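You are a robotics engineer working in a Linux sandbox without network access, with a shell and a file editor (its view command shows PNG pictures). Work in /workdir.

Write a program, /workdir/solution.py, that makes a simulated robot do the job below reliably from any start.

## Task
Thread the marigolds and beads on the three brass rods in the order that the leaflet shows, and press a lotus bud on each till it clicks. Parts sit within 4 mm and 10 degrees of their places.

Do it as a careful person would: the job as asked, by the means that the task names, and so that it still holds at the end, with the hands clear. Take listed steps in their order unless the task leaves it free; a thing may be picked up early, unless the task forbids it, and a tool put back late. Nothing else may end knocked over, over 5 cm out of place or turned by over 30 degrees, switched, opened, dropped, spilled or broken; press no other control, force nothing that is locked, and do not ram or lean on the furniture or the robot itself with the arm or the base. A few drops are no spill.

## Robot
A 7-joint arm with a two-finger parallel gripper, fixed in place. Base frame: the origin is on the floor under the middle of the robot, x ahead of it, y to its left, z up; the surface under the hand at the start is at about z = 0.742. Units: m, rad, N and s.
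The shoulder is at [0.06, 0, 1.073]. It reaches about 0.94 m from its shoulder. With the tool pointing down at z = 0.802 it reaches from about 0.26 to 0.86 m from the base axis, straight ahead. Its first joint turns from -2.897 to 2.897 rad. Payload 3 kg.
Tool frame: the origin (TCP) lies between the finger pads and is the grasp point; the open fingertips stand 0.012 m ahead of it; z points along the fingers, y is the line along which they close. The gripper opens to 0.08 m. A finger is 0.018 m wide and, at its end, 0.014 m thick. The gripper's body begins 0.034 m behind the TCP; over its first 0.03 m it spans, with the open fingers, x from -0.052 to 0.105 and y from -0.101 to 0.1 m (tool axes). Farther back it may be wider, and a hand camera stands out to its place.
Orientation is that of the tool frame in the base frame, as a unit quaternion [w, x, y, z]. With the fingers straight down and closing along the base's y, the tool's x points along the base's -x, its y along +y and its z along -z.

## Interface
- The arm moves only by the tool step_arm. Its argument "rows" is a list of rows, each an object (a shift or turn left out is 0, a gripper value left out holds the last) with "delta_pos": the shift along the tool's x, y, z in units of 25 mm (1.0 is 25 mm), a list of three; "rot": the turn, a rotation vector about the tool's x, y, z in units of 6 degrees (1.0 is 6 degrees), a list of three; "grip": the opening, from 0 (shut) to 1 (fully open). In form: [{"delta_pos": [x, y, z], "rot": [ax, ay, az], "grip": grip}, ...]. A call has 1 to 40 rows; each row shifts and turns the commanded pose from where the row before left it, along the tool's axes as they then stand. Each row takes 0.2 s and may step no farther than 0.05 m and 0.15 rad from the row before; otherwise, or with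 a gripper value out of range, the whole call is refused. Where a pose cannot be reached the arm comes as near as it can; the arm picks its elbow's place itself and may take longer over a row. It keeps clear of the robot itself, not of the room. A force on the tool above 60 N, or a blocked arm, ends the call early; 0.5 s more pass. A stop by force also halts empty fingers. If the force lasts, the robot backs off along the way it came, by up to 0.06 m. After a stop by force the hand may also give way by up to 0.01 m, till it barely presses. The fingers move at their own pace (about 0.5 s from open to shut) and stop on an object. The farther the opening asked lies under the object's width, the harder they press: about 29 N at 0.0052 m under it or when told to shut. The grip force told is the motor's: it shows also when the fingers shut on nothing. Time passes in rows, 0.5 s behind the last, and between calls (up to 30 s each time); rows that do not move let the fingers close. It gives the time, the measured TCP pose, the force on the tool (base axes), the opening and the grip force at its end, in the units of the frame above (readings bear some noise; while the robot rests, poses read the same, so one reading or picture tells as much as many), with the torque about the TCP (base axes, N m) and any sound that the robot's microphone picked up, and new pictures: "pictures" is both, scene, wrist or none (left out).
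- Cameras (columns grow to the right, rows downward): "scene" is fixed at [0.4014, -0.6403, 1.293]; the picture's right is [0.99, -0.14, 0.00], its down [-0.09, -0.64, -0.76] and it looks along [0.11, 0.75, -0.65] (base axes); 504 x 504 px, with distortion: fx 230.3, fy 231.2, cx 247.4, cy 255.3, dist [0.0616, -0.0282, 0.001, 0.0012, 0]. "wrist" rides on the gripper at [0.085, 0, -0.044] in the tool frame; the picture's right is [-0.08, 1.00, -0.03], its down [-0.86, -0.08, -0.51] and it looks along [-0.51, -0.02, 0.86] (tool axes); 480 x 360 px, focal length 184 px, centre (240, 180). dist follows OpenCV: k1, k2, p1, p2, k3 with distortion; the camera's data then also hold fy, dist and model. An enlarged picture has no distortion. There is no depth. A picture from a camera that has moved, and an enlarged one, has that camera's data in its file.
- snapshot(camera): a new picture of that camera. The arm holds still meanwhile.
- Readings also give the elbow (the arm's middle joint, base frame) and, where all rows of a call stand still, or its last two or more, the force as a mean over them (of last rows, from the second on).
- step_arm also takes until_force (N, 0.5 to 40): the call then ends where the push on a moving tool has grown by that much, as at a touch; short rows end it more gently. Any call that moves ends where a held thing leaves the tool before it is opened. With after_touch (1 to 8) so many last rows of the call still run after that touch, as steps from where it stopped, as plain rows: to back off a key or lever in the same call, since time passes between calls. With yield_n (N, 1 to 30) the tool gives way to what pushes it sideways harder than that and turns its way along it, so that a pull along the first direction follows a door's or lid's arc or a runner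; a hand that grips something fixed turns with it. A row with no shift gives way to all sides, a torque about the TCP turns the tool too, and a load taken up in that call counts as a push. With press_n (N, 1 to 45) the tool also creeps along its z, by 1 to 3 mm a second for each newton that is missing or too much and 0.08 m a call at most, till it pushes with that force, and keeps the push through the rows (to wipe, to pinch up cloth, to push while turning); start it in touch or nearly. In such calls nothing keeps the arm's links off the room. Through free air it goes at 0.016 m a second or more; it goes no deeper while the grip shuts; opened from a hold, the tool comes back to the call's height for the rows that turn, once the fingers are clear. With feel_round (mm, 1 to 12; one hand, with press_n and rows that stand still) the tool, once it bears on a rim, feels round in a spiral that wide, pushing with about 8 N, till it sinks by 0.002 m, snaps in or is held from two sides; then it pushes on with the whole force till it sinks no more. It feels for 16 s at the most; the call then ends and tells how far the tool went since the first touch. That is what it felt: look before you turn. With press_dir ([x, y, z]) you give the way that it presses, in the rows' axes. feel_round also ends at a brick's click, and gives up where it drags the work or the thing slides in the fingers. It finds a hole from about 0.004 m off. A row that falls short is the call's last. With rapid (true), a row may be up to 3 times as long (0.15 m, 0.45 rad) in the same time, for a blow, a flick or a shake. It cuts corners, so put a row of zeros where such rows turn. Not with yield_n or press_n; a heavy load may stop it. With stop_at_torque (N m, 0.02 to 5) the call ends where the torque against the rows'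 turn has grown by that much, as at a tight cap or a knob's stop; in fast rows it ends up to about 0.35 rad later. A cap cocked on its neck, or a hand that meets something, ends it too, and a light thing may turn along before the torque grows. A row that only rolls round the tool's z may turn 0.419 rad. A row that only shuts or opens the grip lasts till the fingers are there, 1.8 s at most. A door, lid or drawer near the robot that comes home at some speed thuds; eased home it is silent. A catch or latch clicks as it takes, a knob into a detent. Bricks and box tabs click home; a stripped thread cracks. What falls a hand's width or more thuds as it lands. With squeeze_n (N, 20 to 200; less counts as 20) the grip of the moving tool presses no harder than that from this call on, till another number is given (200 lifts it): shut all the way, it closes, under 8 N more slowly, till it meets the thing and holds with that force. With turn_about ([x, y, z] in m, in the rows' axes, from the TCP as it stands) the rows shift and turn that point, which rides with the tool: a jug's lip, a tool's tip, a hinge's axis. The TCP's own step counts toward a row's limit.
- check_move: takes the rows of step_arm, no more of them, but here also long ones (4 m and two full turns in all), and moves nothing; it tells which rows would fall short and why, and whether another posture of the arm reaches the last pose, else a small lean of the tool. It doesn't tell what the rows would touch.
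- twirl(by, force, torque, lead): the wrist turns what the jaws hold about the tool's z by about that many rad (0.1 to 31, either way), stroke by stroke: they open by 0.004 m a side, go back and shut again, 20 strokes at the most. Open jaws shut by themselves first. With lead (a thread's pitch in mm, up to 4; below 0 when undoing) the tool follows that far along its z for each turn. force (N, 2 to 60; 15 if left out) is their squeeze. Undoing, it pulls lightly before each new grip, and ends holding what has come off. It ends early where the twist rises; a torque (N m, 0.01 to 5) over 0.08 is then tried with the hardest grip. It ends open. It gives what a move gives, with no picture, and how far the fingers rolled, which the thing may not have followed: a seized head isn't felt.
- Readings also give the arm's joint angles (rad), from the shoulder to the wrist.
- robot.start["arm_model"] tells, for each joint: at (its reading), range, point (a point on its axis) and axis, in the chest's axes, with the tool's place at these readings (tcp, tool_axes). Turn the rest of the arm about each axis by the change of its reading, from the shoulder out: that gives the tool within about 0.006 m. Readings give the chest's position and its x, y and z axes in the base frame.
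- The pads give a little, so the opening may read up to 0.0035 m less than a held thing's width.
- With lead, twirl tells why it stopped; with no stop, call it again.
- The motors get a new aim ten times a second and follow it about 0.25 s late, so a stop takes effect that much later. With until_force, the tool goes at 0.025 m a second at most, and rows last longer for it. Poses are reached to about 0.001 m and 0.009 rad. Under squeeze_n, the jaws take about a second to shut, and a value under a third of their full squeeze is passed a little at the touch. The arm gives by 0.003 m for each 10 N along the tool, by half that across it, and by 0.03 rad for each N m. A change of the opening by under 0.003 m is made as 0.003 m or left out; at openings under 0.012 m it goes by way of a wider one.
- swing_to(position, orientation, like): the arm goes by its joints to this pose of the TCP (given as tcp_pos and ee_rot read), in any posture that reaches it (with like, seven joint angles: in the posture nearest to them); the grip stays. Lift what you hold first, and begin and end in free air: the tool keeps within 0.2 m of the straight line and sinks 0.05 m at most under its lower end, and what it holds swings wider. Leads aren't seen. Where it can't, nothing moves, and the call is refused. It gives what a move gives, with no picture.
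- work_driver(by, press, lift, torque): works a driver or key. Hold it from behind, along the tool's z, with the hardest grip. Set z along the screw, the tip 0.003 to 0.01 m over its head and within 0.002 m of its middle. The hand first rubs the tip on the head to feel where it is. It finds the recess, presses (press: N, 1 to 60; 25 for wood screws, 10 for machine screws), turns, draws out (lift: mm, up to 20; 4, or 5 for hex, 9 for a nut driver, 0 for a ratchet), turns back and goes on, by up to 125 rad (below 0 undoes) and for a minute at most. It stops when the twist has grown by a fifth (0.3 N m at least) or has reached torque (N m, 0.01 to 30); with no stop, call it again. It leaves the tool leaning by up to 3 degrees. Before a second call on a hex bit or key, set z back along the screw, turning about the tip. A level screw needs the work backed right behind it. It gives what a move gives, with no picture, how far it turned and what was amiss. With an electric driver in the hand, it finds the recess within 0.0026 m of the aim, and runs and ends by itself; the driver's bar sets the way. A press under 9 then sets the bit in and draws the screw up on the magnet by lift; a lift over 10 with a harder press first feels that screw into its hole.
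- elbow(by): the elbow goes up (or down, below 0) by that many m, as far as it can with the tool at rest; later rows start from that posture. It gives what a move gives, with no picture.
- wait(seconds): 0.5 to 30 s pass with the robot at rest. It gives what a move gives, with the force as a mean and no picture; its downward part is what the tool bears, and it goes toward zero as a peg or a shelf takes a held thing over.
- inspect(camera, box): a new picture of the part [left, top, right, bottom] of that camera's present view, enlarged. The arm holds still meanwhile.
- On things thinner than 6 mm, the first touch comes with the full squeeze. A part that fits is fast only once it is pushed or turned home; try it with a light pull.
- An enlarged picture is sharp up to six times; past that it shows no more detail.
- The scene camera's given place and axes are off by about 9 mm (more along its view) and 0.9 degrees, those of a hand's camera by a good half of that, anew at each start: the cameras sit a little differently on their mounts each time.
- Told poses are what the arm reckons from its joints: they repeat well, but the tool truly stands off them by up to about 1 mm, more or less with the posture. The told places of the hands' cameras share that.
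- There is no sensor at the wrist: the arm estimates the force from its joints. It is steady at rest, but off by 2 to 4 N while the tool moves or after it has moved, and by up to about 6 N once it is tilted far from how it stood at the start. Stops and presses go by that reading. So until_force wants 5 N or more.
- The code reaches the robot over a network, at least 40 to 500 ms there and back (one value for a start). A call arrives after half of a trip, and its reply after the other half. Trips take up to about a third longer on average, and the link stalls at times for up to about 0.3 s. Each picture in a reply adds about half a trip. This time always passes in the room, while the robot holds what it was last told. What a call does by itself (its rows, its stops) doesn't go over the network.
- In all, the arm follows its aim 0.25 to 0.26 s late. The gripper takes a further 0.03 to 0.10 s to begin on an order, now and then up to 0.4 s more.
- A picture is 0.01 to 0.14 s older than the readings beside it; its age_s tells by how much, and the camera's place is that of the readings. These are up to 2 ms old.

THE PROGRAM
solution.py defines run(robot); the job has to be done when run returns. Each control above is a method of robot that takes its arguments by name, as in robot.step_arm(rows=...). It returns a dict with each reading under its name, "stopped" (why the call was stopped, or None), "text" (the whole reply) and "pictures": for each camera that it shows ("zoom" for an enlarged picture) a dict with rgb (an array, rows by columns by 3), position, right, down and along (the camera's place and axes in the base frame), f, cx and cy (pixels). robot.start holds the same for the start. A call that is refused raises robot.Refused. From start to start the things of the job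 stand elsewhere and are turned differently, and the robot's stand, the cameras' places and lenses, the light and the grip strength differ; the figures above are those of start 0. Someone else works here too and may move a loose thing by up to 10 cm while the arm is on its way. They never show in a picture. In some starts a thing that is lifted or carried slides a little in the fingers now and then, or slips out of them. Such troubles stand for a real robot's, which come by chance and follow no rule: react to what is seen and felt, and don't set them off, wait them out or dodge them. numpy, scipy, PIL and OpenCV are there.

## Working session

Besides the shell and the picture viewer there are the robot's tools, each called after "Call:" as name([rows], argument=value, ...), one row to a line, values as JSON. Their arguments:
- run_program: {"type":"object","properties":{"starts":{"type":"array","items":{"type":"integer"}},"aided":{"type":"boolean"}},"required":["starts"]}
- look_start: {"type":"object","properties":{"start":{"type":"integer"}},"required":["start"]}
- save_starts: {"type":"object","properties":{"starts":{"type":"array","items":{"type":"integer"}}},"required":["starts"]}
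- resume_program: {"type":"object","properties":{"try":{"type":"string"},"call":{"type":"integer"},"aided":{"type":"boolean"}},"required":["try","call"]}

Start 0 reads:
clock: 0.0
tcp_pos: [0.4389, 0.2052, 1.0798]
ee_rot: [0.0, 0.0, 1.0, 0.0]
wrist_force: [0.0, 0.0, 0.0]
torque: [0.0, 0.0, 0.0]
grip_width: 0.08
grip_force: 0.0
joint angles: [0.468, -0.358, 0.026, 2.428, 0.01, 1.073, 0.489]
elbow: [0.0291, -0.0128, 1.3982]
chest position: [0.0, 0.0, 1.0727]
chest axes: [[1.0, 0.0, 0.0], [0.0, 1.0, 0.0], [0.0, 0.0, 1.0]]
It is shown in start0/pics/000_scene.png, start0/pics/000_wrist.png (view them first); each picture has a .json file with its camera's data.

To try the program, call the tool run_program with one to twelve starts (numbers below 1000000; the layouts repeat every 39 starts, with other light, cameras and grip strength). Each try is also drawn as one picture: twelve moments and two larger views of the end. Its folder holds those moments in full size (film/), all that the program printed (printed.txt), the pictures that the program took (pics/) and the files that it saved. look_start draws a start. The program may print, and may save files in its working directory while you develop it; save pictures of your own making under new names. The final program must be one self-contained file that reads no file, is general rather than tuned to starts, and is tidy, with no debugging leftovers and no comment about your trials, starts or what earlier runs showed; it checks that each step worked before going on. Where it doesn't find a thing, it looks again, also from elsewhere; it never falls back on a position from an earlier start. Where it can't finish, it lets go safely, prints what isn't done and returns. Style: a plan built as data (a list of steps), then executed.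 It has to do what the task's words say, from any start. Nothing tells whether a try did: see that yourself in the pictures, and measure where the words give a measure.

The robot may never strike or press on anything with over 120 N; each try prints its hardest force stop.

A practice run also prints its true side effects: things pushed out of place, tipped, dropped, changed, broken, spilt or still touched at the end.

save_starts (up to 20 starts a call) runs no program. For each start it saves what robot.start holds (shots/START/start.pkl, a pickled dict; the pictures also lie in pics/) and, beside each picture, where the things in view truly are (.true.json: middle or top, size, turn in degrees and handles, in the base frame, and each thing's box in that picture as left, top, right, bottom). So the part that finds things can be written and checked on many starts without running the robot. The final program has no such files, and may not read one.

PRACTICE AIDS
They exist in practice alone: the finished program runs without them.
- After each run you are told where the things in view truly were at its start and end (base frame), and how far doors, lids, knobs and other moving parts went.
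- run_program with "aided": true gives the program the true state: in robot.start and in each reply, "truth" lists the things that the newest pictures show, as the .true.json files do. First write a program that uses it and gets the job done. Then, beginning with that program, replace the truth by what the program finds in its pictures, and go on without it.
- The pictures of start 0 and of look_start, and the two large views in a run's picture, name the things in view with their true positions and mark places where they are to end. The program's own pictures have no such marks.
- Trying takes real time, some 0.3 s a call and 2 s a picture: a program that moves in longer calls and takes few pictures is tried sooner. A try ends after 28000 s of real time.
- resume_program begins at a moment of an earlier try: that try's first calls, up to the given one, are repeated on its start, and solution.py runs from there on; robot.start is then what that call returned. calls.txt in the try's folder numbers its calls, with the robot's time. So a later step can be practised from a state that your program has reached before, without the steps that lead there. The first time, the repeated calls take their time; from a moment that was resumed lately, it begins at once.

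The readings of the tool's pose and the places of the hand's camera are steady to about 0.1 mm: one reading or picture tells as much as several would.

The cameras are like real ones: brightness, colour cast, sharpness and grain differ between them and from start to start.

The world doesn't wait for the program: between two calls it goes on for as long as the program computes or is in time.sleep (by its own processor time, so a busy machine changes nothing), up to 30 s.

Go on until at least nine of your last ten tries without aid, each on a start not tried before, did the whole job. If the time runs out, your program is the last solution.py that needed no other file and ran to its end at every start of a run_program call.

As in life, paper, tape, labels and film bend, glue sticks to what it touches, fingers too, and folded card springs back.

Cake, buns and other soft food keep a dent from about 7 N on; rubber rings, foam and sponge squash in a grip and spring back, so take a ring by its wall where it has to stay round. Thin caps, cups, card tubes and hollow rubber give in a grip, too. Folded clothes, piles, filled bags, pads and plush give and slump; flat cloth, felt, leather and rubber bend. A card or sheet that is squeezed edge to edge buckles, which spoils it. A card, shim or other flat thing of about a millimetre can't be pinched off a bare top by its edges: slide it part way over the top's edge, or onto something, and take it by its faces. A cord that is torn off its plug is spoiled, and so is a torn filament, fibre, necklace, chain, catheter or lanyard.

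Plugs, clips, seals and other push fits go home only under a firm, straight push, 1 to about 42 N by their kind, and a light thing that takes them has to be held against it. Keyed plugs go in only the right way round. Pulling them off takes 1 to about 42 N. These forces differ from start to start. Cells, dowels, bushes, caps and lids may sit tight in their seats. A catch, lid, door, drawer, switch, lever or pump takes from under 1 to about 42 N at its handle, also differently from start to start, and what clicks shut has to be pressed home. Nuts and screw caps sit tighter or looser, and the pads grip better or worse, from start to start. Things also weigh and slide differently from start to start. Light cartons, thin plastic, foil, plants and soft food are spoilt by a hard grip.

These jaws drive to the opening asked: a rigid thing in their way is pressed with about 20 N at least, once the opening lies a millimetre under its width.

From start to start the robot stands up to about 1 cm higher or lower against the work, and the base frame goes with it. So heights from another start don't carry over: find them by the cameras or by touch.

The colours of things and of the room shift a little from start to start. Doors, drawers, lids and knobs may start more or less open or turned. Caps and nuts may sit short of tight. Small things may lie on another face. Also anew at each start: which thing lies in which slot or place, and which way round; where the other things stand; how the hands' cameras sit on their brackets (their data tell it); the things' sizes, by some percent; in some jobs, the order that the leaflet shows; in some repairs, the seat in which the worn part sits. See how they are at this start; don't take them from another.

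```bash
cd /workdir; ls -laR . | head -50; cat start0/pics/*.json; nproc; free -g
```

```text
.:
total 16
drwxr-xr-x  4 agent agent 4096 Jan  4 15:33 .
drwxr-xr-x 22 root  root  4096 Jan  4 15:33 ..
drwxr-xr-x  2 agent agent 4096 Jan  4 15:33 pics
drwxr-xr-x  3 agent agent 4096 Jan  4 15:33 start0

./pics:
total 8
drwxr-xr-x 2 agent agent 4096 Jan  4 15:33 .
drwxr-xr-x 4 agent agent 4096 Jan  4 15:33 ..

./start0:
total 12
drwxr-xr-x 3 agent agent 4096 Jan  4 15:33 .
drwxr-xr-x 4 agent agent 4096 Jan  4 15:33 ..
drwxr-xr-x 2 agent agent 4096 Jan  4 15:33 pics

./start0/pics:
total 680
drwxr-xr-x 2 agent agent   4096 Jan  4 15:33 .
drwxr-xr-x 3 agent agent   4096 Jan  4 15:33 ..
-rw-r--r-- 1 agent agent    273 Jan  1  1970 000_scene.json
-rw-r--r-- 1 agent agent 415534 Jan  1  1970 000_scene.png
-rw-r--r-- 1 agent agent    199 Jan  1  1970 000_wrist.json
-rw-r--r-- 1 agent agent 260225 Jan  1  1970 000_wrist.png
{"position": [0.4014, -0.6403, 1.293], "right": [0.9895, -0.1444, 0.0], "down": [-0.0934, -0.64, -0.7627], "along": [0.1101, 0.7547, -0.6467], "f": 230.3, "cx": 247.4, "cy": 255.3, "fy": 231.2, "dist": [0.0616, -0.0282, 0.001, 0.0012, 0], "model": "radial", "age_s": 0.106}{"position": [0.3532, 0.2059, 1.1248], "right": [0.0809, 0.9964, 0.0258], "down": [0.8594, -0.0829, 0.5045], "along": [0.5049, -0.0185, -0.8631], "f": 183.5, "cx": 240.0, "cy": 180.0, "age_s": 0.028}2
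               total        used        free      shared  buff/cache   available
Mem:               3           0           3           0           0           3
Swap:              0           0           0
```

View /workdir/start0/pics/000_scene.png

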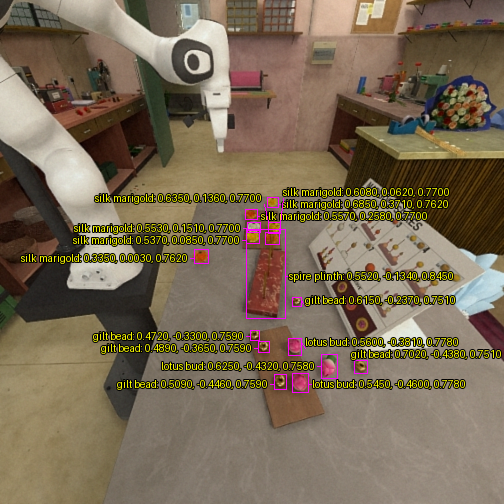

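View /workdir/start0/pics/000_wrist.png

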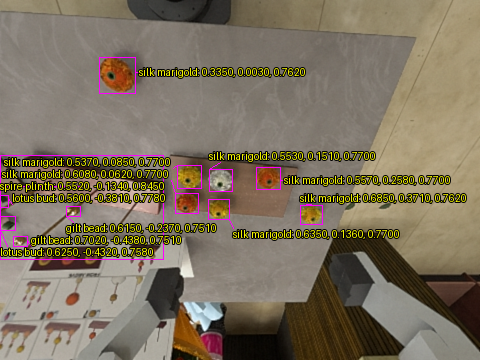

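Call:
save_starts(starts=[0,1,2,3,4,5,6,7,8,9,10,11,12,13,14,15,16,17,18,19])

```text
shots/0: start.pkl, pics/000_scene.true.json, pics/000_wrist.true.json
shots/1: start.pkl, pics/000_scene.true.json, pics/000_wrist.true.json
shots/2: start.pkl, pics/000_scene.true.json, pics/000_wrist.true.json
shots/3: start.pkl, pics/000_scene.true.json, pics/000_wrist.true.json
shots/4: start.pkl, pics/000_scene.true.json, pics/000_wrist.true.json
shots/5: start.pkl, pics/000_scene.true.json, pics/000_wrist.true.json
shots/6: start.pkl, pics/000_scene.true.json, pics/000_wrist.true.json
shots/7: start.pkl, pics/000_scene.true.json, pics/000_wrist.true.json
shots/8: start.pkl, pics/000_scene.true.json, pics/000_wrist.true.json
shots/9: start.pkl, pics/000_scene.true.json, pics/000_wrist.true.json
shots/10: start.pkl, pics/000_scene.true.json, pics/000_wrist.true.json
shots/11: start.pkl, pics/000_scene.true.json, pics/000_wrist.true.json
shots/12: start.pkl, pics/000_scene.true.json, pics/000_wrist.true.json
shots/13: start.pkl, pics/000_scene.true.json, pics/000_wrist.true.json
shots/14: start.pkl, pics/000_scene.true.json, pics/000_wrist.true.json
shots/15: start.pkl, pics/000_scene.true.json, pics/000_wrist.true.json
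shots/16: start.pkl, pics/000_scene.true.json, pics/000_wrist.true.json
shots/17: start.pkl, pics/000_scene.true.json, pics/000_wrist.true.json
shots/18: start.pkl, pics/000_scene.true.json, pics/000_wrist.true.json
shots/19: start.pkl, pics/000_scene.true.json, pics/000_wrist.true.json
```

```bash
cd /workdir; ls -R shots | head -30; cat shots/0/pics/*.true.json; python3 -c "
import pickle
d=pickle.load(open('shots/0/start.pkl','rb'))
for k,v in d.items():
    if k!='pictures': print(k,v)
    else:
        for c,p in v.items(): print(c,{a:(b if a!='rgb' else b.shape) for a,b in p.items()})
"; python3 -V; pip list 2>/dev/null
```

```text
shots:
0
1
10
11
12
13
14
15
16
17
18
19
2
3
4
5
6
7
8
9

shots/0:
pics
start.pkl

shots/0/pics:
000_scene.json
000_scene.png
000_scene.true.json
{"time_s": 0.0, "things": [{"name": "spire plinth", "centre": [0.552, -0.134, 0.845], "size": [0.278, 0.09, 0.204], "yaw": -110.0, "tilt": 0, "foot_top_z": [0.742, 0.947], "box": [246, 229, 285, 318]}, {"name": "silk marigold", "centre": [0.557, 0.258, 0.77], "size": [0.053, 0.051, 0.039], "yaw": -10.0, "tilt": 0, "foot_top_z": [0.751, 0.79], "box": [245, 209, 257, 219]}, {"name": "gilt bead", "centre": [0.615, -0.237, 0.751], "size": [0.025, 0.025, 0.017], "yaw": -135.0, "tilt": 0, "foot_top_z": [0.743, 0.76], "box": [292, 297, 301, 306]}, {"name": "silk marigold", "centre": [0.685, 0.371, 0.762], "size": [0.053, 0.051, 0.039], "yaw": 23.0, "tilt": 0, "foot_top_z": [0.743, 0.781], "box": [267, 197, 278, 207]}, {"name": "gilt bead", "centre": [0.702, -0.438, 0.751], "size": [0.025, 0.025, 0.017], "yaw": -59.0, "tilt": 0, "foot_top_z": [0.743, 0.76], "box": [354, 360, 367, 373]}, {"name": "silk marigold", "centre": [0.635, 0.136, 0.77], "size": [0.053, 0.051, 0.039], "yaw": -136.0, "tilt": 0,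 "foot_top_z": [0.751, 0.79], "box": [268, 222, 280, 233]}, {"name": "gilt bead", "centre": [0.509, -0.446, 0.759], "size": [0.025, 0.025, 0.017], "yaw": 91.0, "tilt": 0, "foot_top_z": [0.751, 0.768], "box": [274, 374, 286, 389]}, {"name": "silk marigold", "centre": [0.553, 0.151, 0.77], "size": [0.053, 0.051, 0.039], "yaw": -40.0, "tilt": 0, "foot_top_z": [0.751, 0.79], "box": [247, 222, 260, 232]}, {"name": "gilt bead", "centre": [0.489, -0.365, 0.759], "size": [0.025, 0.025, 0.017], "yaw": -27.0, "tilt": 0, "foot_top_z": [0.751, 0.768], "box": [258, 341, 269, 352]}, {"name": "silk marigold", "centre": [0.335, 0.003, 0.762], "size": [0.053, 0.051, 0.039], "yaw": -8.0, "tilt": 0, "foot_top_z": [0.743, 0.781], "box": [194, 249, 208, 263]}, {"name": "silk marigold", "centre": [0.608, 0.062, 0.77], "size": [0.053, 0.051, 0.039], "yaw": -166.0, "tilt": 0, "foot_top_z": [0.751, 0.79], "box": [265, 232, 279, 244]}, {"name": "gilt bead", "centre": [0.472, -0.33, 0.759], "size": [0.025, 0.025, 0.017], "yaw": -164.0, "tilt": 0, "foot_top_z": [0.751, 0.768], "box": [250, 330, 259, 340]}, {"name": "silk marigold", "centre": [0.537, 0.085, 0.77], "size": [0.053, 0.051, 0.039], "yaw": -109.0, "tilt": 0, "foot_top_z": [0.751, 0.79], "box": [246, 230, 259, 243]}, {"name": "lotus bud", "centre": [0.56, -0.381, 0.778], "size": [0.031, 0.031, 0.053], "yaw": -83.0, "tilt": 0, "foot_top_z": [0.751, 0.804], "box": [288, 338, 301, 355]}, {"name": "lotus bud", "centre": [0.545, -0.46, 0.778], "size": [0.031, 0.031, 0.053], "yaw": -46.0, "tilt": 0, "foot_top_z": [0.751, 0.804], "box": [292, 373, 308, 392]}, {"name": "lotus bud", "centre": [0.625, -0.432, 0.758], "size": [0.031, 0.031, 0.053], "yaw": 47.0, "tilt": 90, "foot_top_z": [0.742, 0.774], "box": [321, 354, 337, 378]}]}{"time_s": 0.0, "things":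 [{"name": "spire plinth", "centre": [0.552, -0.134, 0.845], "size": [0.278, 0.09, 0.204], "yaw": -110.0, "tilt": 0, "foot_top_z": [0.742, 0.947], "box": [0, 155, 163, 259]}, {"name": "silk marigold", "centre": [0.557, 0.258, 0.77], "size": [0.053, 0.051, 0.039], "yaw": -10.0, "tilt": 0, "foot_top_z": [0.751, 0.79], "box": [256, 167, 280, 189]}, {"name": "gilt bead", "centre": [0.615, -0.237, 0.751], "size": [0.025, 0.025, 0.017], "yaw": -135.0, "tilt": 0, "foot_top_z": [0.743, 0.76], "box": [66, 206, 80, 216]}, {"name": "silk marigold", "centre": [0.685, 0.371, 0.762], "size": [0.053, 0.051, 0.039], "yaw": 23.0, "tilt": 0, "foot_top_z": [0.743, 0.781], "box": [300, 205, 322, 224]}, {"name": "gilt bead", "centre": [0.702, -0.438, 0.751], "size": [0.025, 0.025, 0.017], "yaw": -59.0, "tilt": 0, "foot_top_z": [0.743, 0.76], "box": [13, 236, 27, 246]}, {"name": "silk marigold", "centre": [0.635, 0.136, 0.77], "size": [0.053, 0.051, 0.039], "yaw": -136.0, "tilt": 0, "foot_top_z": [0.751, 0.79], "box": [208, 199, 229, 219]}, {"name": "gilt bead", "centre": [0.509, -0.446, 0.759], "size": [0.025, 0.025, 0.017], "yaw": 91.0, "tilt": 0, "foot_top_z": [0.751, 0.768]}, {"name": "silk marigold", "centre": [0.553, 0.151, 0.77], "size": [0.053, 0.051, 0.039], "yaw": -40.0, "tilt": 0, "foot_top_z": [0.751, 0.79], "box": [209, 169, 232, 191]}, {"name": "gilt bead", "centre": [0.489, -0.365, 0.759], "size": [0.025, 0.025, 0.017], "yaw": -27.0, "tilt": 0, "foot_top_z": [0.751, 0.768]}, {"name": "silk marigold", "centre": [0.335, 0.003, 0.762], "size": [0.053, 0.051, 0.039], "yaw": -8.0, "tilt": 0, "foot_top_z": [0.743, 0.781], "box": [99, 57, 135, 93]}, {"name": "silk marigold", "centre": [0.608, 0.062, 0.77], "size": [0.053, 0.051, 0.039], "yaw": -166.0, "tilt": 0, "foot_top_z": [0.751,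 0.79], "box": [175, 193, 198, 213]}, {"name": "gilt bead", "centre": [0.472, -0.33, 0.759], "size": [0.025, 0.025, 0.017], "yaw": -164.0, "tilt": 0, "foot_top_z": [0.751, 0.768]}, {"name": "silk marigold", "centre": [0.537, 0.085, 0.77], "size": [0.053, 0.051, 0.039], "yaw": -109.0, "tilt": 0, "foot_top_z": [0.751, 0.79], "box": [177, 165, 201, 188]}, {"name": "lotus bud", "centre": [0.56, -0.381, 0.778], "size": [0.031, 0.031, 0.053], "yaw": -83.0, "tilt": 0, "foot_top_z": [0.751, 0.804], "box": [0, 195, 8, 207]}, {"name": "lotus bud", "centre": [0.545, -0.46, 0.778], "size": [0.031, 0.031, 0.053], "yaw": -46.0, "tilt": 0, "foot_top_z": [0.751, 0.804]}, {"name": "lotus bud", "centre": [0.625, -0.432, 0.758], "size": [0.031, 0.031, 0.053], "yaw": 47.0, "tilt": 90, "foot_top_z": [0.742, 0.774], "box": [0, 216, 15, 230]}]}stopped None
text clock: 0.0
tcp_pos: [0.4389, 0.2052, 1.0798]
ee_rot: [0.0, 0.0, 1.0, 0.0]
wrist_force: [0.0, 0.0, 0.0]
torque: [0.0, 0.0, 0.0]
grip_width: 0.08
grip_force: 0.0
joint angles: [0.468, -0.358, 0.026, 2.428, 0.01, 1.073, 0.489]
elbow: [0.0291, -0.0128, 1.3982]
chest position: [0.0, 0.0, 1.0727]
chest axes: [[1.0, 0.0, 0.0], [0.0, 1.0, 0.0], [0.0, 0.0, 1.0]]
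clock 0.0
tcp_pos [0.4389, 0.2052, 1.0798]
ee_rot [0.0, 0.0, 1.0, 0.0]
wrist_force [0.0, 0.0, 0.0]
torque [0.0, 0.0, 0.0]
grip_width 0.08
grip_force 0.0
joint angles [0.468, -0.358, 0.026, 2.428, 0.01, 1.073, 0.489]
elbow [0.0291, -0.0128, 1.3982]
chest position [0.0, 0.0, 1.0727]
chest axes [[1.0, 0.0, 0.0], [0.0, 1.0, 0.0], [0.0, 0.0, 1.0]]
scene {'position': array([ 0.4014, -0.6403,  1.293 ]), 'right': array([ 0.9895, -0.1444,  0.    ]), 'down': array([-0.0934, -0.64  , -0.7627]), 'along': array([ 0.1101,  0.7547, -0.6467]), 'f': 230.3, 'cx': 247.4, 'cy': 255.3, 'fy': 231.2, 'dist': array([ 0.0616, -0.0282,  0.001 ,  0.0012,  0.    ]), 'model': 'radial', 'age_s': 0.106, 'rgb': (504, 504, 3)}
wrist {'position': array([0.3532, 0.2059, 1.1248]), 'right': array([0.0809, 0.9964, 0.0258]), 'down': array([ 0.8594, -0.0829,  0.5045]), 'along': array([ 0.5049, -0.0185, -0.8631]), 'f': 183.5, 'cx': 240.0, 'cy': 180.0, 'age_s': 0.028, 'rgb': (360, 480, 3)}
arm_model {'at': [0.46862, -0.35867, 0.02618, 2.42723, 0.01065, 1.0732, 0.48799], 'range': [[-2.86234, 2.86234], [-1.72788, 1.72788], [-2.86234, 2.86234], [0.10472, 3.03687], [-2.86234, 2.86234], [-0.57596, 3.12414], [-3.64774, 2.07694]], 'point': [[0.06, 0.0, 0.0], [0.06, 0.0, 0.0], [-0.039, -0.0501, 0.2959], [0.029, -0.0133, 0.3248], [0.3613, 0.1642, 0.2139], [0.3613, 0.1642, 0.2139], [0.439, 0.2054, 0.1069]], 'axis': [[0.0, 0.0, 1.0], [-0.4516, 0.8922, 0.0], [-0.3131, -0.1585, 0.9364], [-0.4733, 0.8808, -0.0092], [0.776, 0.412, -0.4776], [-0.4689, 0.8833, 0.0002], [-0.0003, 0.0, -1.0]], 'slides': [False, False, False, False, False, False, False], 'tcp': [0.439, 0.2054, 0.0069], 'tool_axes': [[-1.0, 0.0001, 0.0003], [0.0001, 1.0, 0.0], [-0.0003, 0.0, -1.0]]}
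Python 3.13.15
```

Call:
save_starts(starts=[20,21,22,23,24,25,26,27,28,29,30,31,32,33,34,35,36,37,38])

```text
shots/20: start.pkl, pics/000_scene.true.json, pics/000_wrist.true.json
shots/21: start.pkl, pics/000_scene.true.json, pics/000_wrist.true.json
shots/22: start.pkl, pics/000_scene.true.json, pics/000_wrist.true.json
shots/23: start.pkl, pics/000_scene.true.json, pics/000_wrist.true.json
shots/24: start.pkl, pics/000_scene.true.json, pics/000_wrist.true.json
shots/25: start.pkl, pics/000_scene.true.json, pics/000_wrist.true.json
shots/26: start.pkl, pics/000_scene.true.json, pics/000_wrist.true.json
shots/27: start.pkl, pics/000_scene.true.json, pics/000_wrist.true.json
shots/28: start.pkl, pics/000_scene.true.json, pics/000_wrist.true.json
shots/29: start.pkl, pics/000_scene.true.json, pics/000_wrist.true.json
shots/30: start.pkl, pics/000_scene.true.json, pics/000_wrist.true.json
shots/31: start.pkl, pics/000_scene.true.json, pics/000_wrist.true.json
shots/32: start.pkl, pics/000_scene.true.json, pics/000_wrist.true.json
shots/33: start.pkl, pics/000_scene.true.json, pics/000_wrist.true.json
shots/34: start.pkl, pics/000_scene.true.json, pics/000_wrist.true.json
shots/35: start.pkl, pics/000_scene.true.json, pics/000_wrist.true.json
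shots/36: start.pkl, pics/000_scene.true.json, pics/000_wrist.true.json
shots/37: start.pkl, pics/000_scene.true.json, pics/000_wrist.true.json
shots/38: start.pkl, pics/000_scene.true.json, pics/000_wrist.true.json
```

View /workdir/view/scenes.png

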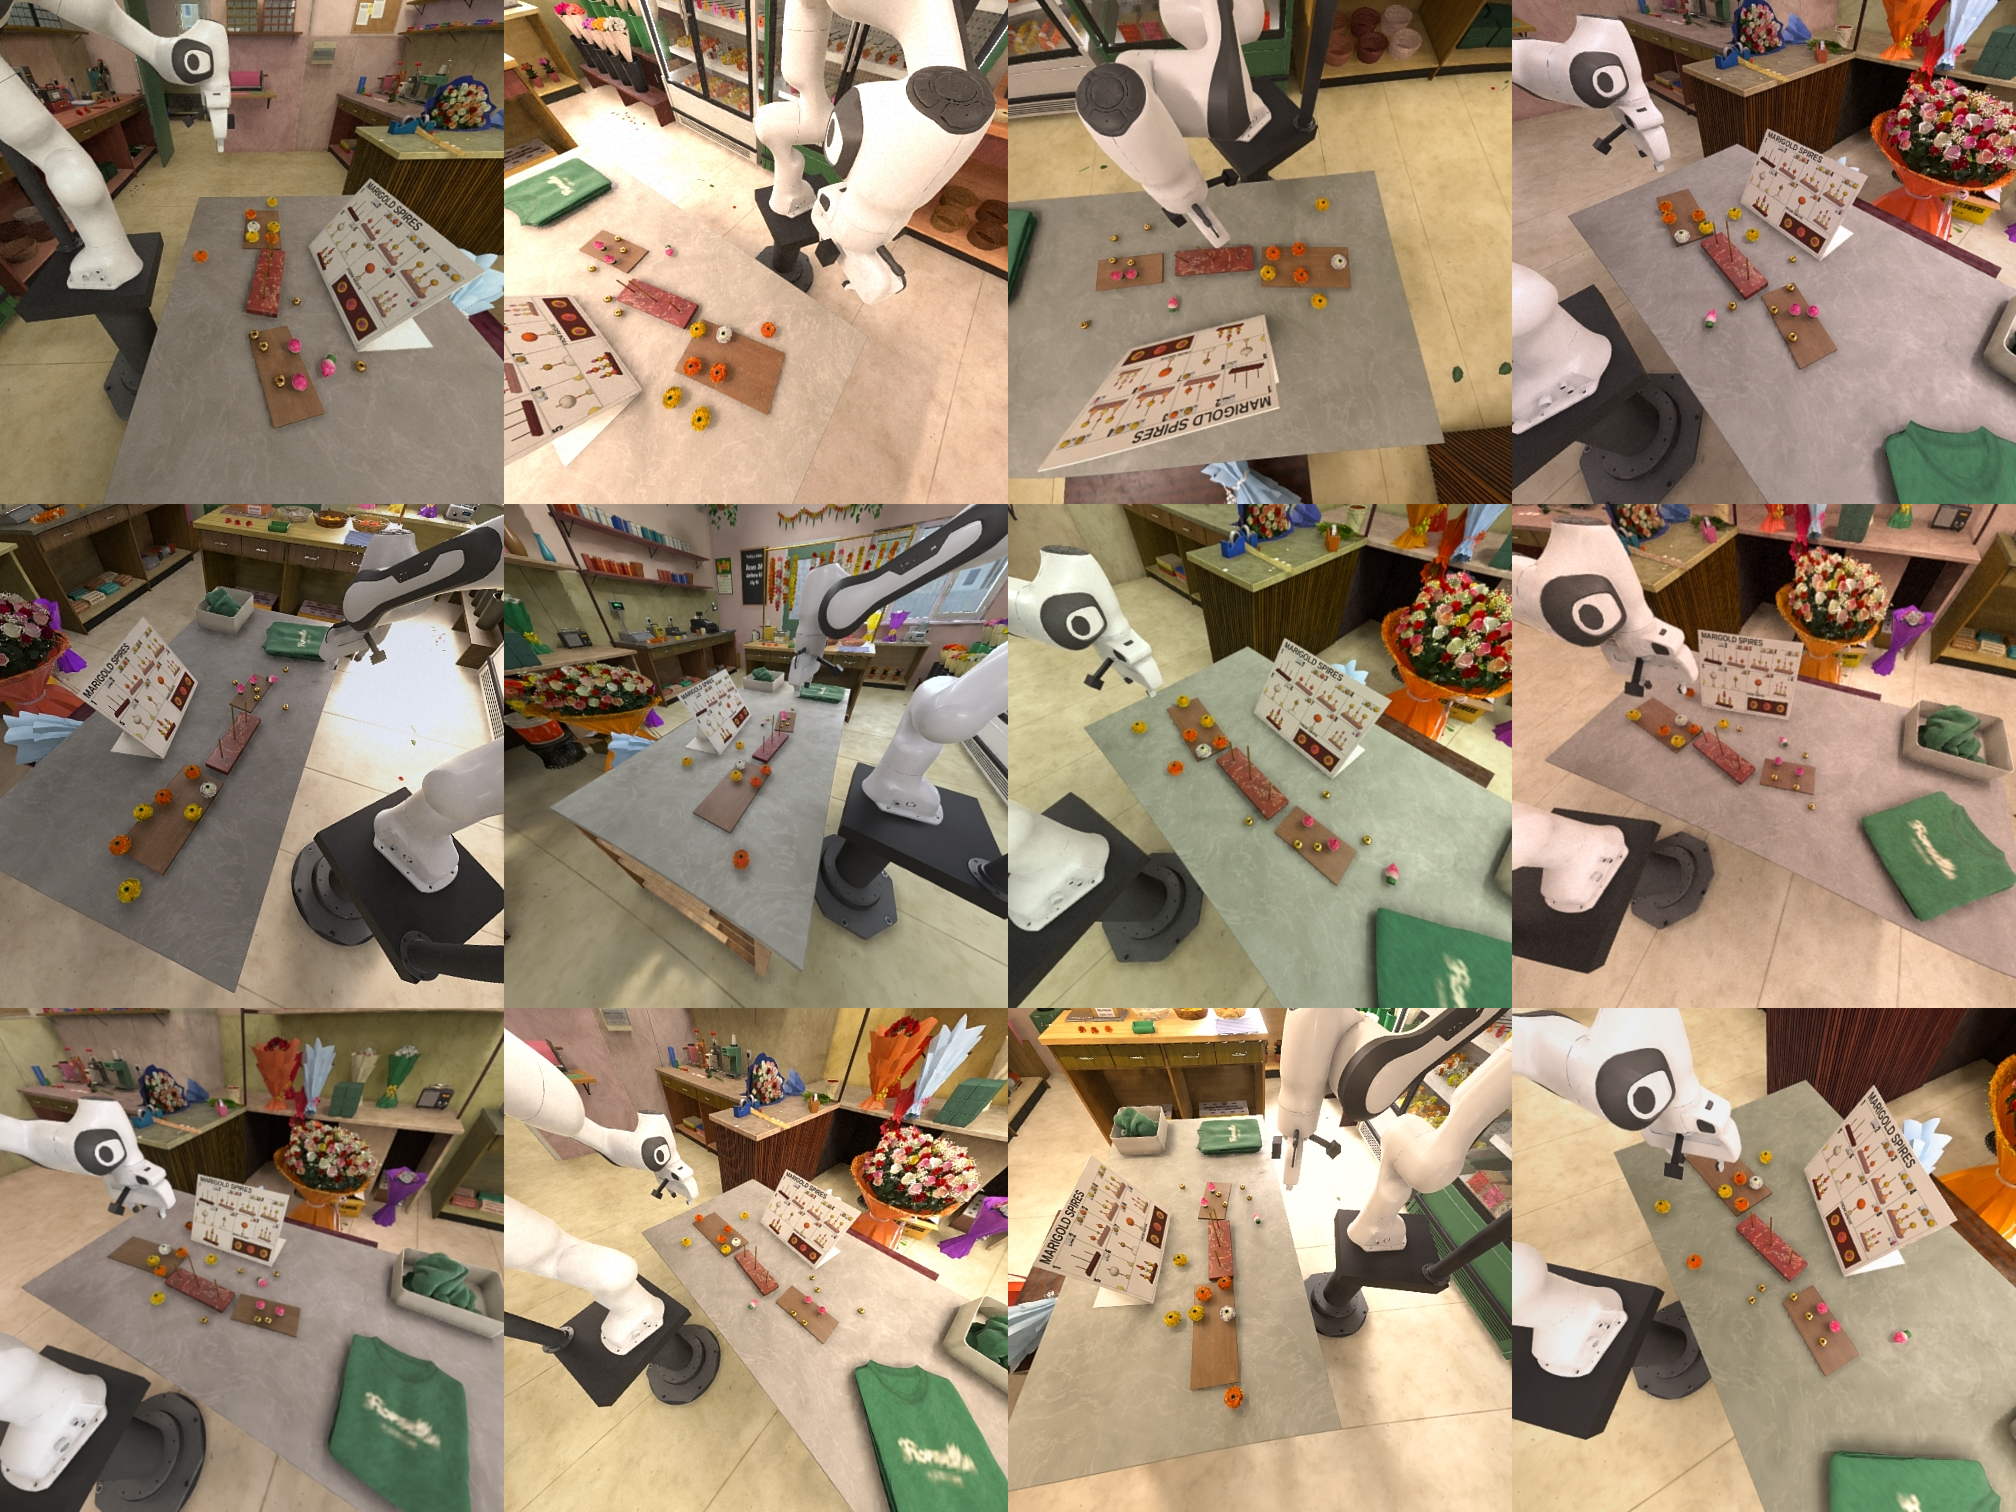

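```bash
cd /workdir; cat > dev/base.py <<'E'
import numpy as np, cv2, pickle, time, os
from scipy.spatial.transform import Rotation as Rot
from PIL import Image
def quat2R(q): return Rot.from_quat([q[1],q[2],q[3],q[0]]).as_matrix()
def Rz(a): return Rot.from_rotvec([0,0,a]).as_matrix()
def Ry(a): return Rot.from_rotvec([0,a,0]).as_matrix()
def Rx(a): return Rot.from_rotvec([a,0,0]).as_matrix()
DOWN=np.diag([-1.,1,-1])
def ori(yaw,pitch=0): return Rz(yaw)@Ry(-pitch)@DOWN
def proj(c,P):
    d=np.asarray(P)-c['position']
    z=d@c['along']
    return np.stack([c['cx']+c['f']*(d@c['right'])/z,c['cy']+c.get('fy',c['f'])*(d@c['down'])/z],-1)
class Arm:
    def __init__(s,robot):
        s.r=robot; s.take(robot.start); s.grip=None
    def take(s,o):
        s.o=o; s.p=np.array(o['tcp_pos']); s.R=quat2R(o['ee_rot']); return o
    def rows(s,p,R,step=0.04,turn=0.13,p0=None,R0=None):
        p0=s.p if p0 is None else p0; R0=s.R if R0 is None else R0
        rv=Rot.from_matrix(R0.T@R).as_rotvec()
        n=int(max(1,np.ceil(np.linalg.norm(p-p0)/step),np.ceil(np.linalg.norm(rv)/turn)))
        out=[]
        for i in range(n):
            Ri=R0@Rot.from_rotvec(rv*i/n).as_matrix()
            out.append(dict(delta_pos=(Ri.T@(p-p0)/n/0.025).tolist(),rot=(rv/n/np.radians(6)).tolist()))
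        return out
    def go(s,p,R=None,step=0.04,turn=0.13,grip=None,**k):
        R=s.R if R is None else R
        p=np.array(p,float)
        rows=s.rows(p,R,step,turn)
        if grip is not None: rows[0]['grip']=grip/0.08
        while len(rows)>40:
            s.take(s.r.step_arm(rows=rows[:40],**{a:b for a,b in k.items() if a!='pictures'})); rows=rows[40:]
        o=s.take(s.r.step_arm(rows=rows,**k))
        print('go',np.round(p,4),'err',np.round((s.p-p)*1000,1),np.round(np.degrees(Rot.from_matrix(s.R@R.T).as_rotvec()),2),o['stopped'],o['wrist_force'],o['grip_width'],o['clock'])
        return o
    def jaw(s,w,**k):
        o=s.take(s.r.step_arm(rows=[dict(grip=w/0.08),{},{}],**k)); print('jaw',w,o['grip_width'],o['grip_force'],o['wrist_force']); return o
    def zoom(s,cam,c,P,half):
        u,v=proj(c,P)
        H,W=c['rgb'].shape[:2]
        b=[int(max(0,u-half)),int(max(0,v-half)),int(min(W,u+half)),int(min(H,v+half))]
        return s.r.inspect(camera=cam,box=b)
E
cat > dev/e1.py <<'E'
def run(robot):
    a=Arm(robot)
    print(os.getcwd(), robot.start.keys())
    T=robot.start['truth']; print(T)
    if isinstance(T,dict): T=T['things']
    pl=[t for t in T if 'plinth' in t['name']][0]
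    c=np.array(pl['centre']); yaw=np.radians(pl['yaw']+90)
    f=Rz(yaw)[:,0]
    o=a.go(c+[0,0,0.22]+0.05*f,ori(yaw,0.3),pictures='both')
    print(o['text']); print(o.keys())
    z=robot.inspect(camera='wrist',box=[90,30,390,330])
    print(z['text'],z.keys(),{k:(v if k!='rgb' else v.shape) for k,v in z['pictures']['zoom'].items()})
    z=robot.inspect(camera='wrist',box=[0,0,480,360])
    print(z['text'],z.keys(),{k:(v if k!='rgb' else v.shape) for k,v in z['pictures']['zoom'].items()})
    o=a.go(c+[0,0,0.15]-0.1*f,ori(yaw,0.3),pictures='both')
    z=robot.inspect(camera='wrist',box=[90,30,390,330])
    z=a.zoom('scene',o['pictures']['scene'],c,60)
    z=robot.inspect(camera='scene',box=[0,0,504,504])
    print(z['text'],z.keys(),{k:(v if k!='rgb' else v.shape) for k,v in z['pictures']['zoom'].items()})
    done=set()
    for t in T:
        k=(t['name'],t['tilt'])
        if k in done or 'plinth' in k[0]: continue
        done.add(k)
        p=np.array(t['centre']); y=np.arctan2(p[1],p[0])
        a.go([p[0],p[1],1.02],ori(y))
        o=a.go(p+[0,0,0.07],ori(y),pictures='wrist')
        a.zoom('wrist',o['pictures']['wrist'],p,50)
        a.go([p[0],p[1],1.02],ori(y))
E
cat dev/base.py dev/e1.py > solution.py
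```

```text
(no output)
```

Call:
run_program(starts=[0], aided=true)

```text
start 0: the program ran to its end; ended at 33 s after 23 calls; force stops 0; side effects: none; picture: runs/003_start0/film.png
truly, at the start (base frame, m): spire plinth middle [0.552, -0.134, 0.845], turned -110.0 degrees; silk marigold middle [0.557, 0.258, 0.77], turned -10.0 degrees; gilt bead middle [0.615, -0.237, 0.751], turned -135.0 degrees; silk marigold middle [0.685, 0.371, 0.762], turned 23.0 degrees; gilt bead middle [0.702, -0.438, 0.751], turned -59.0 degrees; silk marigold middle [0.635, 0.136, 0.77], turned -136.0 degrees; gilt bead middle [0.509, -0.446, 0.759], turned 91.0 degrees; silk marigold middle [0.553, 0.151, 0.77], turned -40.0 degrees; gilt bead middle [0.489, -0.365, 0.759], turned -27.0 degrees; silk marigold middle [0.335, 0.003, 0.762], turned -8.0 degrees; silk marigold middle [0.608, 0.062, 0.77], turned -166.0 degrees; gilt bead middle [0.472, -0.33, 0.759], turned -164.0 degrees; silk marigold middle [0.537, 0.085, 0.77], turned -109.0 degrees; lotus bud middle [0.56, -0.381, 0.778], turned -83.0 degrees; lotus bud middle [0.545, -0.46, 0.778], turned -46.0 degrees; lotus bud middle [0.625, -0.432, 0.758], turned 47.0 degrees
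truly, at the end (base frame, m): spire plinth middle [0.552, -0.134, 0.845], turned -110.0 degrees; silk marigold middle [0.557, 0.258, 0.77], turned -10.0 degrees; gilt bead middle [0.615, -0.237, 0.751], turned -135.0 degrees; silk marigold middle [0.685, 0.371, 0.762], turned 23.0 degrees; gilt bead middle [0.702, -0.438, 0.751], turned -59.0 degrees; silk marigold middle [0.635, 0.136, 0.77], turned -136.0 degrees; gilt bead middle [0.509, -0.446, 0.759], turned 91.0 degrees; silk marigold middle [0.553, 0.151, 0.77], turned -40.0 degrees; gilt bead middle [0.489, -0.365, 0.759], turned -27.0 degrees; silk marigold middle [0.335, 0.003, 0.762], turned -8.0 degrees; silk marigold middle [0.608, 0.062, 0.77], turned -166.0 degrees; gilt bead middle [0.472, -0.33, 0.759], turned -164.0 degrees; silk marigold middle [0.537, 0.085, 0.77], turned -109.0 degrees; lotus bud middle [0.56, -0.381, 0.778], turned -83.0 degrees; lotus bud middle [0.545, -0.46, 0.778], turned -46.0 degrees; lotus bud middle [0.625, -0.432, 0.758], turned 47.0 degrees
tures'])
1.20 times; it has an f, cx and cy of its own dict_keys(['stopped', 'text', '1.20 times; it has an f, cx and cy of its own', 'truth', 'pictures']) {'position': array([ 0.5097, -0.1165,  1.0822]), 'right': array([0.4064, 0.9123, 0.0497]), 'down': array([ 0.6023, -0.3085,  0.7362]), 'along': array([ 0.687 , -0.2693, -0.675 ]), 'f': 220.2, 'cx': 240.0, 'cy': 180.0, 'age_s': 0.049, 'rgb': (360, 480, 3)}
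1.00 times; it has an f, cx and cy of its own dict_keys(['stopped', 'text', '1.00 times; it has an f, cx and cy of its own', 'truth', 'pictures']) {'position': array([ 0.5097, -0.1165,  1.0822]), 'right': array([0.4064, 0.9123, 0.0498]), 'down': array([ 0.6023, -0.3086,  0.7362]), 'along': array([ 0.6871, -0.2692, -0.675 ]), 'f': 183.5, 'cx': 240.0, 'cy': 180.0, 'age_s': 0.045, 'rgb': (360, 480, 3)}
go [ 0.458  -0.0998  0.995 ] err [ 0.7 -1.4 -0.2] [ 0.12  0.   -0.01] None [0.7, -1.8, -0.4] 0.08 6.2
0.97 times; it has an f, cx and cy of its own dict_keys(['stopped', 'text', '0.97 times; it has an f, cx and cy of its own', 'truth', 'pictures']) {'position': array([ 0.4014, -0.6403,  1.293 ]), 'right': array([ 0.9895, -0.1444,  0.    ]), 'down': array([-0.0934, -0.64  , -0.7627]), 'along': array([ 0.1101,  0.7547, -0.6467]), 'f': 223.1, 'cx': 247.8, 'cy': 256.8, 'age_s': 0.08, 'rgb': (504, 504, 3)}
go [0.557 0.258 1.02 ] err [-0.9  0.5 -1. ] [-0.3   0.29  0.1 ] None [0.3, 0.0, 0.3] 0.08 9.3
go [0.557 0.258 0.84 ] err [ 1.2 -0.2  0.2] [ 0.27 -0.17  0.1 ] None [1.0, -0.2, -0.4] 0.08 10.9
go [0.557 0.258 1.02 ] err [-1.1  0.3  0.7] [-0.06 -0.25  0.1 ] None [1.0, -2.4, -0.7] 0.08 12.6
go [ 0.615 -0.237  1.02 ] err [-1.4  0.9 -0.8] [-0.05  0.36 -0.13] None [0.4, -0.5, -0.9] 0.08 16.5
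go [ 0.615 -0.237  0.821] err [ 0.1 -0.4  0. ] [-0.11  0.02 -0.13] None [1.2, -0.1, -1.3] 0.08 18.9
go [ 0.615 -0.237  1.02 ] err [-0.4 -0.7 -0.5] [ 0.3  -0.29 -0.13] None [1.4, 0.0, -0.3] 0.08 21.4
go [ 0.56  -0.381  1.02 ] err [0.3 0.6 0.6] [-0.07 -0.22  0.29] None [0.8, -0.1, 0.7] 0.08 23.5
go [ 0.56  -0.381  0.848] err [-0.8 -1.   0.8] [-0.08  0.14 -0.21] None [0.8, 0.3, 1.1] 0.08 25.1
go [ 0.56  -0.381  1.02 ] err [ 0.2 -0.4 -1.6] [ 0.07  0.22 -0.21] None [0.1, -1.4, -0.6] 0.08 27.5
go [ 0.625 -0.432  1.02 ] err [1.1 0.6 0.2] [-0.03 -0.11  0.35] None [0.8, -2.2, -0.8] 0.08 28.7
go [ 0.625 -0.432  0.828] err [-0.4  0.5  1.3] [ 0.    0.   -0.15] None [1.3, -1.2, -1.4] 0.08 31.0
go [ 0.625 -0.432  1.02 ] err [-0.9  0.3  0.4] [ 0.    0.   -0.15] None [0.6, -1.6, -1.8] 0.08 32.8
```

```bash
cd /workdir; R=runs/003_start0; ls $R $R/pics $R/film; cut -c1-900 $R/printed.txt | head -40; cat $R/calls.txt | cut -c1-200 | head; cat > dev/tile.py <<'E'
import sys,numpy as np
from PIL import Image,ImageDraw
out=sys.argv[1]; n=int(sys.argv[2]); fs=sys.argv[3:]
ims=[Image.open(f).convert('RGB') for f in fs]
W=max(i.width for i in ims);H=max(i.height for i in ims)
S=Image.new('RGB',(W*n,H*((len(ims)+n-1)//n)))
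for k,(i,f) in enumerate(zip(ims,fs)):
    ImageDraw.Draw(i).text((2,2),'/'.join(f.split('/')[1::2]),fill=(0,255,255))
    S.paste(i,(k%n*W,k//n*H))
S.save(out)
E
python3 dev/tile.py view/a.png 4 $R/pics/*.png
```

```text
runs/003_start0:
calls.txt
film
film.png
pics
printed.txt
solution.py

runs/003_start0/film:
00_0s.png
01_4s.png
02_4s.png
03_6s.png
04_13s.png
05_13s.png
06_19s.png
07_19s.png
08_25s.png
09_31s.png
10_31s.png
11_33s.png

runs/003_start0/pics:
000_scene.json
000_scene.png
000_wrist.json
000_wrist.png
001_scene.json
001_scene.png
001_wrist.json
001_wrist.png
002_zoom.json
002_zoom.png
003_zoom.json
003_zoom.png
004_scene.json
004_scene.png
004_wrist.json
004_wrist.png
005_zoom.json
005_zoom.png
006_zoom.json
006_zoom.png
007_zoom.json
007_zoom.png
009_wrist.json
009_wrist.png
010_zoom.json
010_zoom.png
014_wrist.json
014_wrist.png
016_zoom.json
016_zoom.png
019_wrist.json
019_wrist.png
021_zoom.json
021_zoom.png
024_wrist.json
024_wrist.png
026_zoom.json
026_zoom.png
/workdir/runs/003_start0 dict_keys(['stopped', 'text', 'clock', 'tcp_pos', 'ee_rot', 'wrist_force', 'torque', 'grip_width', 'grip_force', 'joint angles', 'elbow', 'chest position', 'chest axes', 'truth', 'pictures', 'arm_model'])
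[{'name': 'spire plinth', 'centre': [0.552, -0.134, 0.845], 'size': [0.278, 0.09, 0.204], 'yaw': -110.0, 'tilt': 0, 'foot_top_z': [0.742, 0.947]}, {'name': 'silk marigold', 'centre': [0.557, 0.258, 0.77], 'size': [0.053, 0.051, 0.039], 'yaw': -10.0, 'tilt': 0, 'foot_top_z': [0.751, 0.79]}, {'name': 'gilt bead', 'centre': [0.615, -0.237, 0.751], 'size': [0.025, 0.025, 0.017], 'yaw': -135.0, 'tilt': 0, 'foot_top_z': [0.743, 0.76]}, {'name': 'silk marigold', 'centre': [0.685, 0.371, 0.762], 'size': [0.053, 0.051, 0.039], 'yaw': 23.0, 'tilt': 0, 'foot_top_z': [0.743, 0.781]}, {'name': 'gilt bead', 'centre': [0.702, -0.438, 0.751], 'size': [0.025, 0.025, 0.017], 'yaw': -59.0, 'tilt': 0, 'foot_top_z': [0.743, 0.76]}, {'name': 'silk marigold', 'centre': [0.635, 0.136, 0.77], 'size': [0.053, 0.051, 0.039], 'yaw': -136.0, 'tilt': 0, 'foot_top_z': [0.751, 0.79]}, {'name': 'gilt bead', 'centre': [0
go [ 0.599  -0.1511  1.065 ] err [ 0.1  1.3 -0.1] [ 0.    0.02 -0.03] None [0.6, -1.7, -0.4] 0.08 3.5
clock: 3.5
tcp_pos: [0.5991, -0.1498, 1.0649]
ee_rot: [0.147, 0.172, 0.974, -0.026]
wrist_force: [0.6, -1.7, -0.4]
torque: [0.1, -0.02, 0.21]
grip_width: 0.08
grip_force: 0.0
joint angles: [0.099, -0.093, -0.363, 2.283, -0.094, 0.648, 0.148]
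elbow: [0.11, -0.024, 1.3952]
joints allow a turn about the tool's z of: [1.92, -3.84]
chest position: [0.0, 0.0, 1.0727]
chest axes: [[1.0, 0.0, 0.0], [0.0, 1.0, 0.0], [0.0, 0.0, 1.0]]
dict_keys(['stopped', 'text', 'clock', 'tcp_pos', 'ee_rot', 'wrist_force', 'torque', 'grip_width', 'grip_force', 'joint angles', 'elbow', "joints allow a turn about the tool's z of", 'chest position', 'chest axes', 'truth', 'pictures'])
1.20 times; it has an f, cx and cy of its own dict_keys(['stopped', 'text', '1.20 times; it has an f, cx and cy of its own', 'truth', 'pictures']) {'position': array([ 0.5097, -0.1165,  1.0822]), 'right': array([0.4064, 0.9123, 0.0497]), 'down': array([ 0.6023, -0.3085,  0.7362]), 'along': array([ 0.687 , -0.2693, -0.675 ]), 'f': 220.2, 'cx': 240.0, 'cy': 180.0, 'age_s': 0.049, 'rgb': (360, 480, 3)}
1.00 times; it has an f, cx and cy of its own dict_keys(['stopped', 'text', '1.00 times; it has an f, cx and cy of its own', 'truth', 'pictures']) {'position': array([ 0.5097, -0.1165,  1.0822]), 'right': array([0.4064, 0.9123, 0.0498]), 'down': array([ 0.6023, -0.3086,  0.7362]), 'along': array([ 0.6871, -0.2692, -0.675 ]), 'f': 183.5, 'cx': 240.0, 'cy': 180.0, 'age_s': 0.045, 'rgb': (360, 480, 3)}
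go [ 0.458  -0.0998  0.995 ] err [ 0.7 -1.4 -0.2] [ 0.12  0.   -0.01] None [0.7, -1.8, -0.4] 0.08 6.2
0.97 times; it has an f, cx and cy of its own dict_keys(['stopped', 'text', '0.97 times; it has an f, cx and cy of its own', 'truth', 'pictures']) {'position': array([ 0.4014, -0.6403,  1.293 ]), 'right': array([ 0.9895, -0.1444,  0.    ]), 'down': array([-0.0934, -0.64  , -0.7627]), 'along': array([ 0.1101,  0.7547, -0.6467]), 'f': 223.1, 'cx': 247.8, 'cy': 256.8, 'age_s': 0.08, 'rgb': (504, 504, 3)}
go [0.557 0.258 1.02 ] err [-0.9  0.5 -1. ] [-0.3   0.29  0.1 ] None [0.3, 0.0, 0.3] 0.08 9.3
go [0.557 0.258 0.84 ] err [ 1.2 -0.2  0.2] [ 0.27 -0.17  0.1 ] None [1.0, -0.2, -0.4] 0.08 10.9
go [0.557 0.258 1.02 ] err [-1.1  0.3  0.7] [-0.06 -0.25  0.1 ] None [1.0, -2.4, -0.7] 0.08 12.6
go [ 0.615 -0.237  1.02 ] err [-1.4  0.9 -0.8] [-0.05  0.36 -0.13] None [0.4, -0.5, -0.9] 0.08 16.5
go [ 0.615 -0.237  0.821] err [ 0.1 -0.4  0. ] [-0.11  0.02 -0.13] None [1.2, -0.1, -1.3] 0.08 18.9
go [ 0.615 -0.237  1.02 ] err [-0.4 -0.7 -0.5] [ 0.3  -0.29 -0.13] None [1.4, 0.0, -0.3] 0.08 21.4
go [ 0.56  -0.381  1.02 ] err [0.3 0.6 0.6] [-0.07 -0.22  0.29] None [0.8, -0.1, 0.7] 0.08 23.5
go [ 0.56  -0.381  0.848] err [-0.8 -1.   0.8] [-0.08  0.14 -0.21] None [0.8, 0.3, 1.1] 0.08 25.1
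go [ 0.56  -0.381  1.02 ] err [ 0.2 -0.4 -1.6] [ 0.07  0.22 -0.21] None [0.1, -1.4, -0.6] 0.08 27.5
go [ 0.625 -0.432  1.02 ] err [1.1 0.6 0.2] [-0.03 -0.11  0.35] None [0.8, -2.2, -0.8] 0.08 28.7
go [ 0.625 -0.432  0.828] err [-0.4  0.5  1.3] [ 0.    0.   -0.15] None [1.3, -1.2, -1.4] 0.08 31.0
go [ 0.625 -0.432  1.02 ] err [-0.9  0.3  0.4] [ 0.    0.   -0.15] None [0.6, -1.6, -1.8] 0.08 32.8
1 3.5 s step_arm
2 3.7 s inspect
3 3.8 s inspect
4 6.2 s step_arm
5 6.4 s inspect
6 6.5 s inspect
7 6.7 s inspect
8 9.3 s step_arm
9 10.9 s step_arm
10 11.0 s inspect
```

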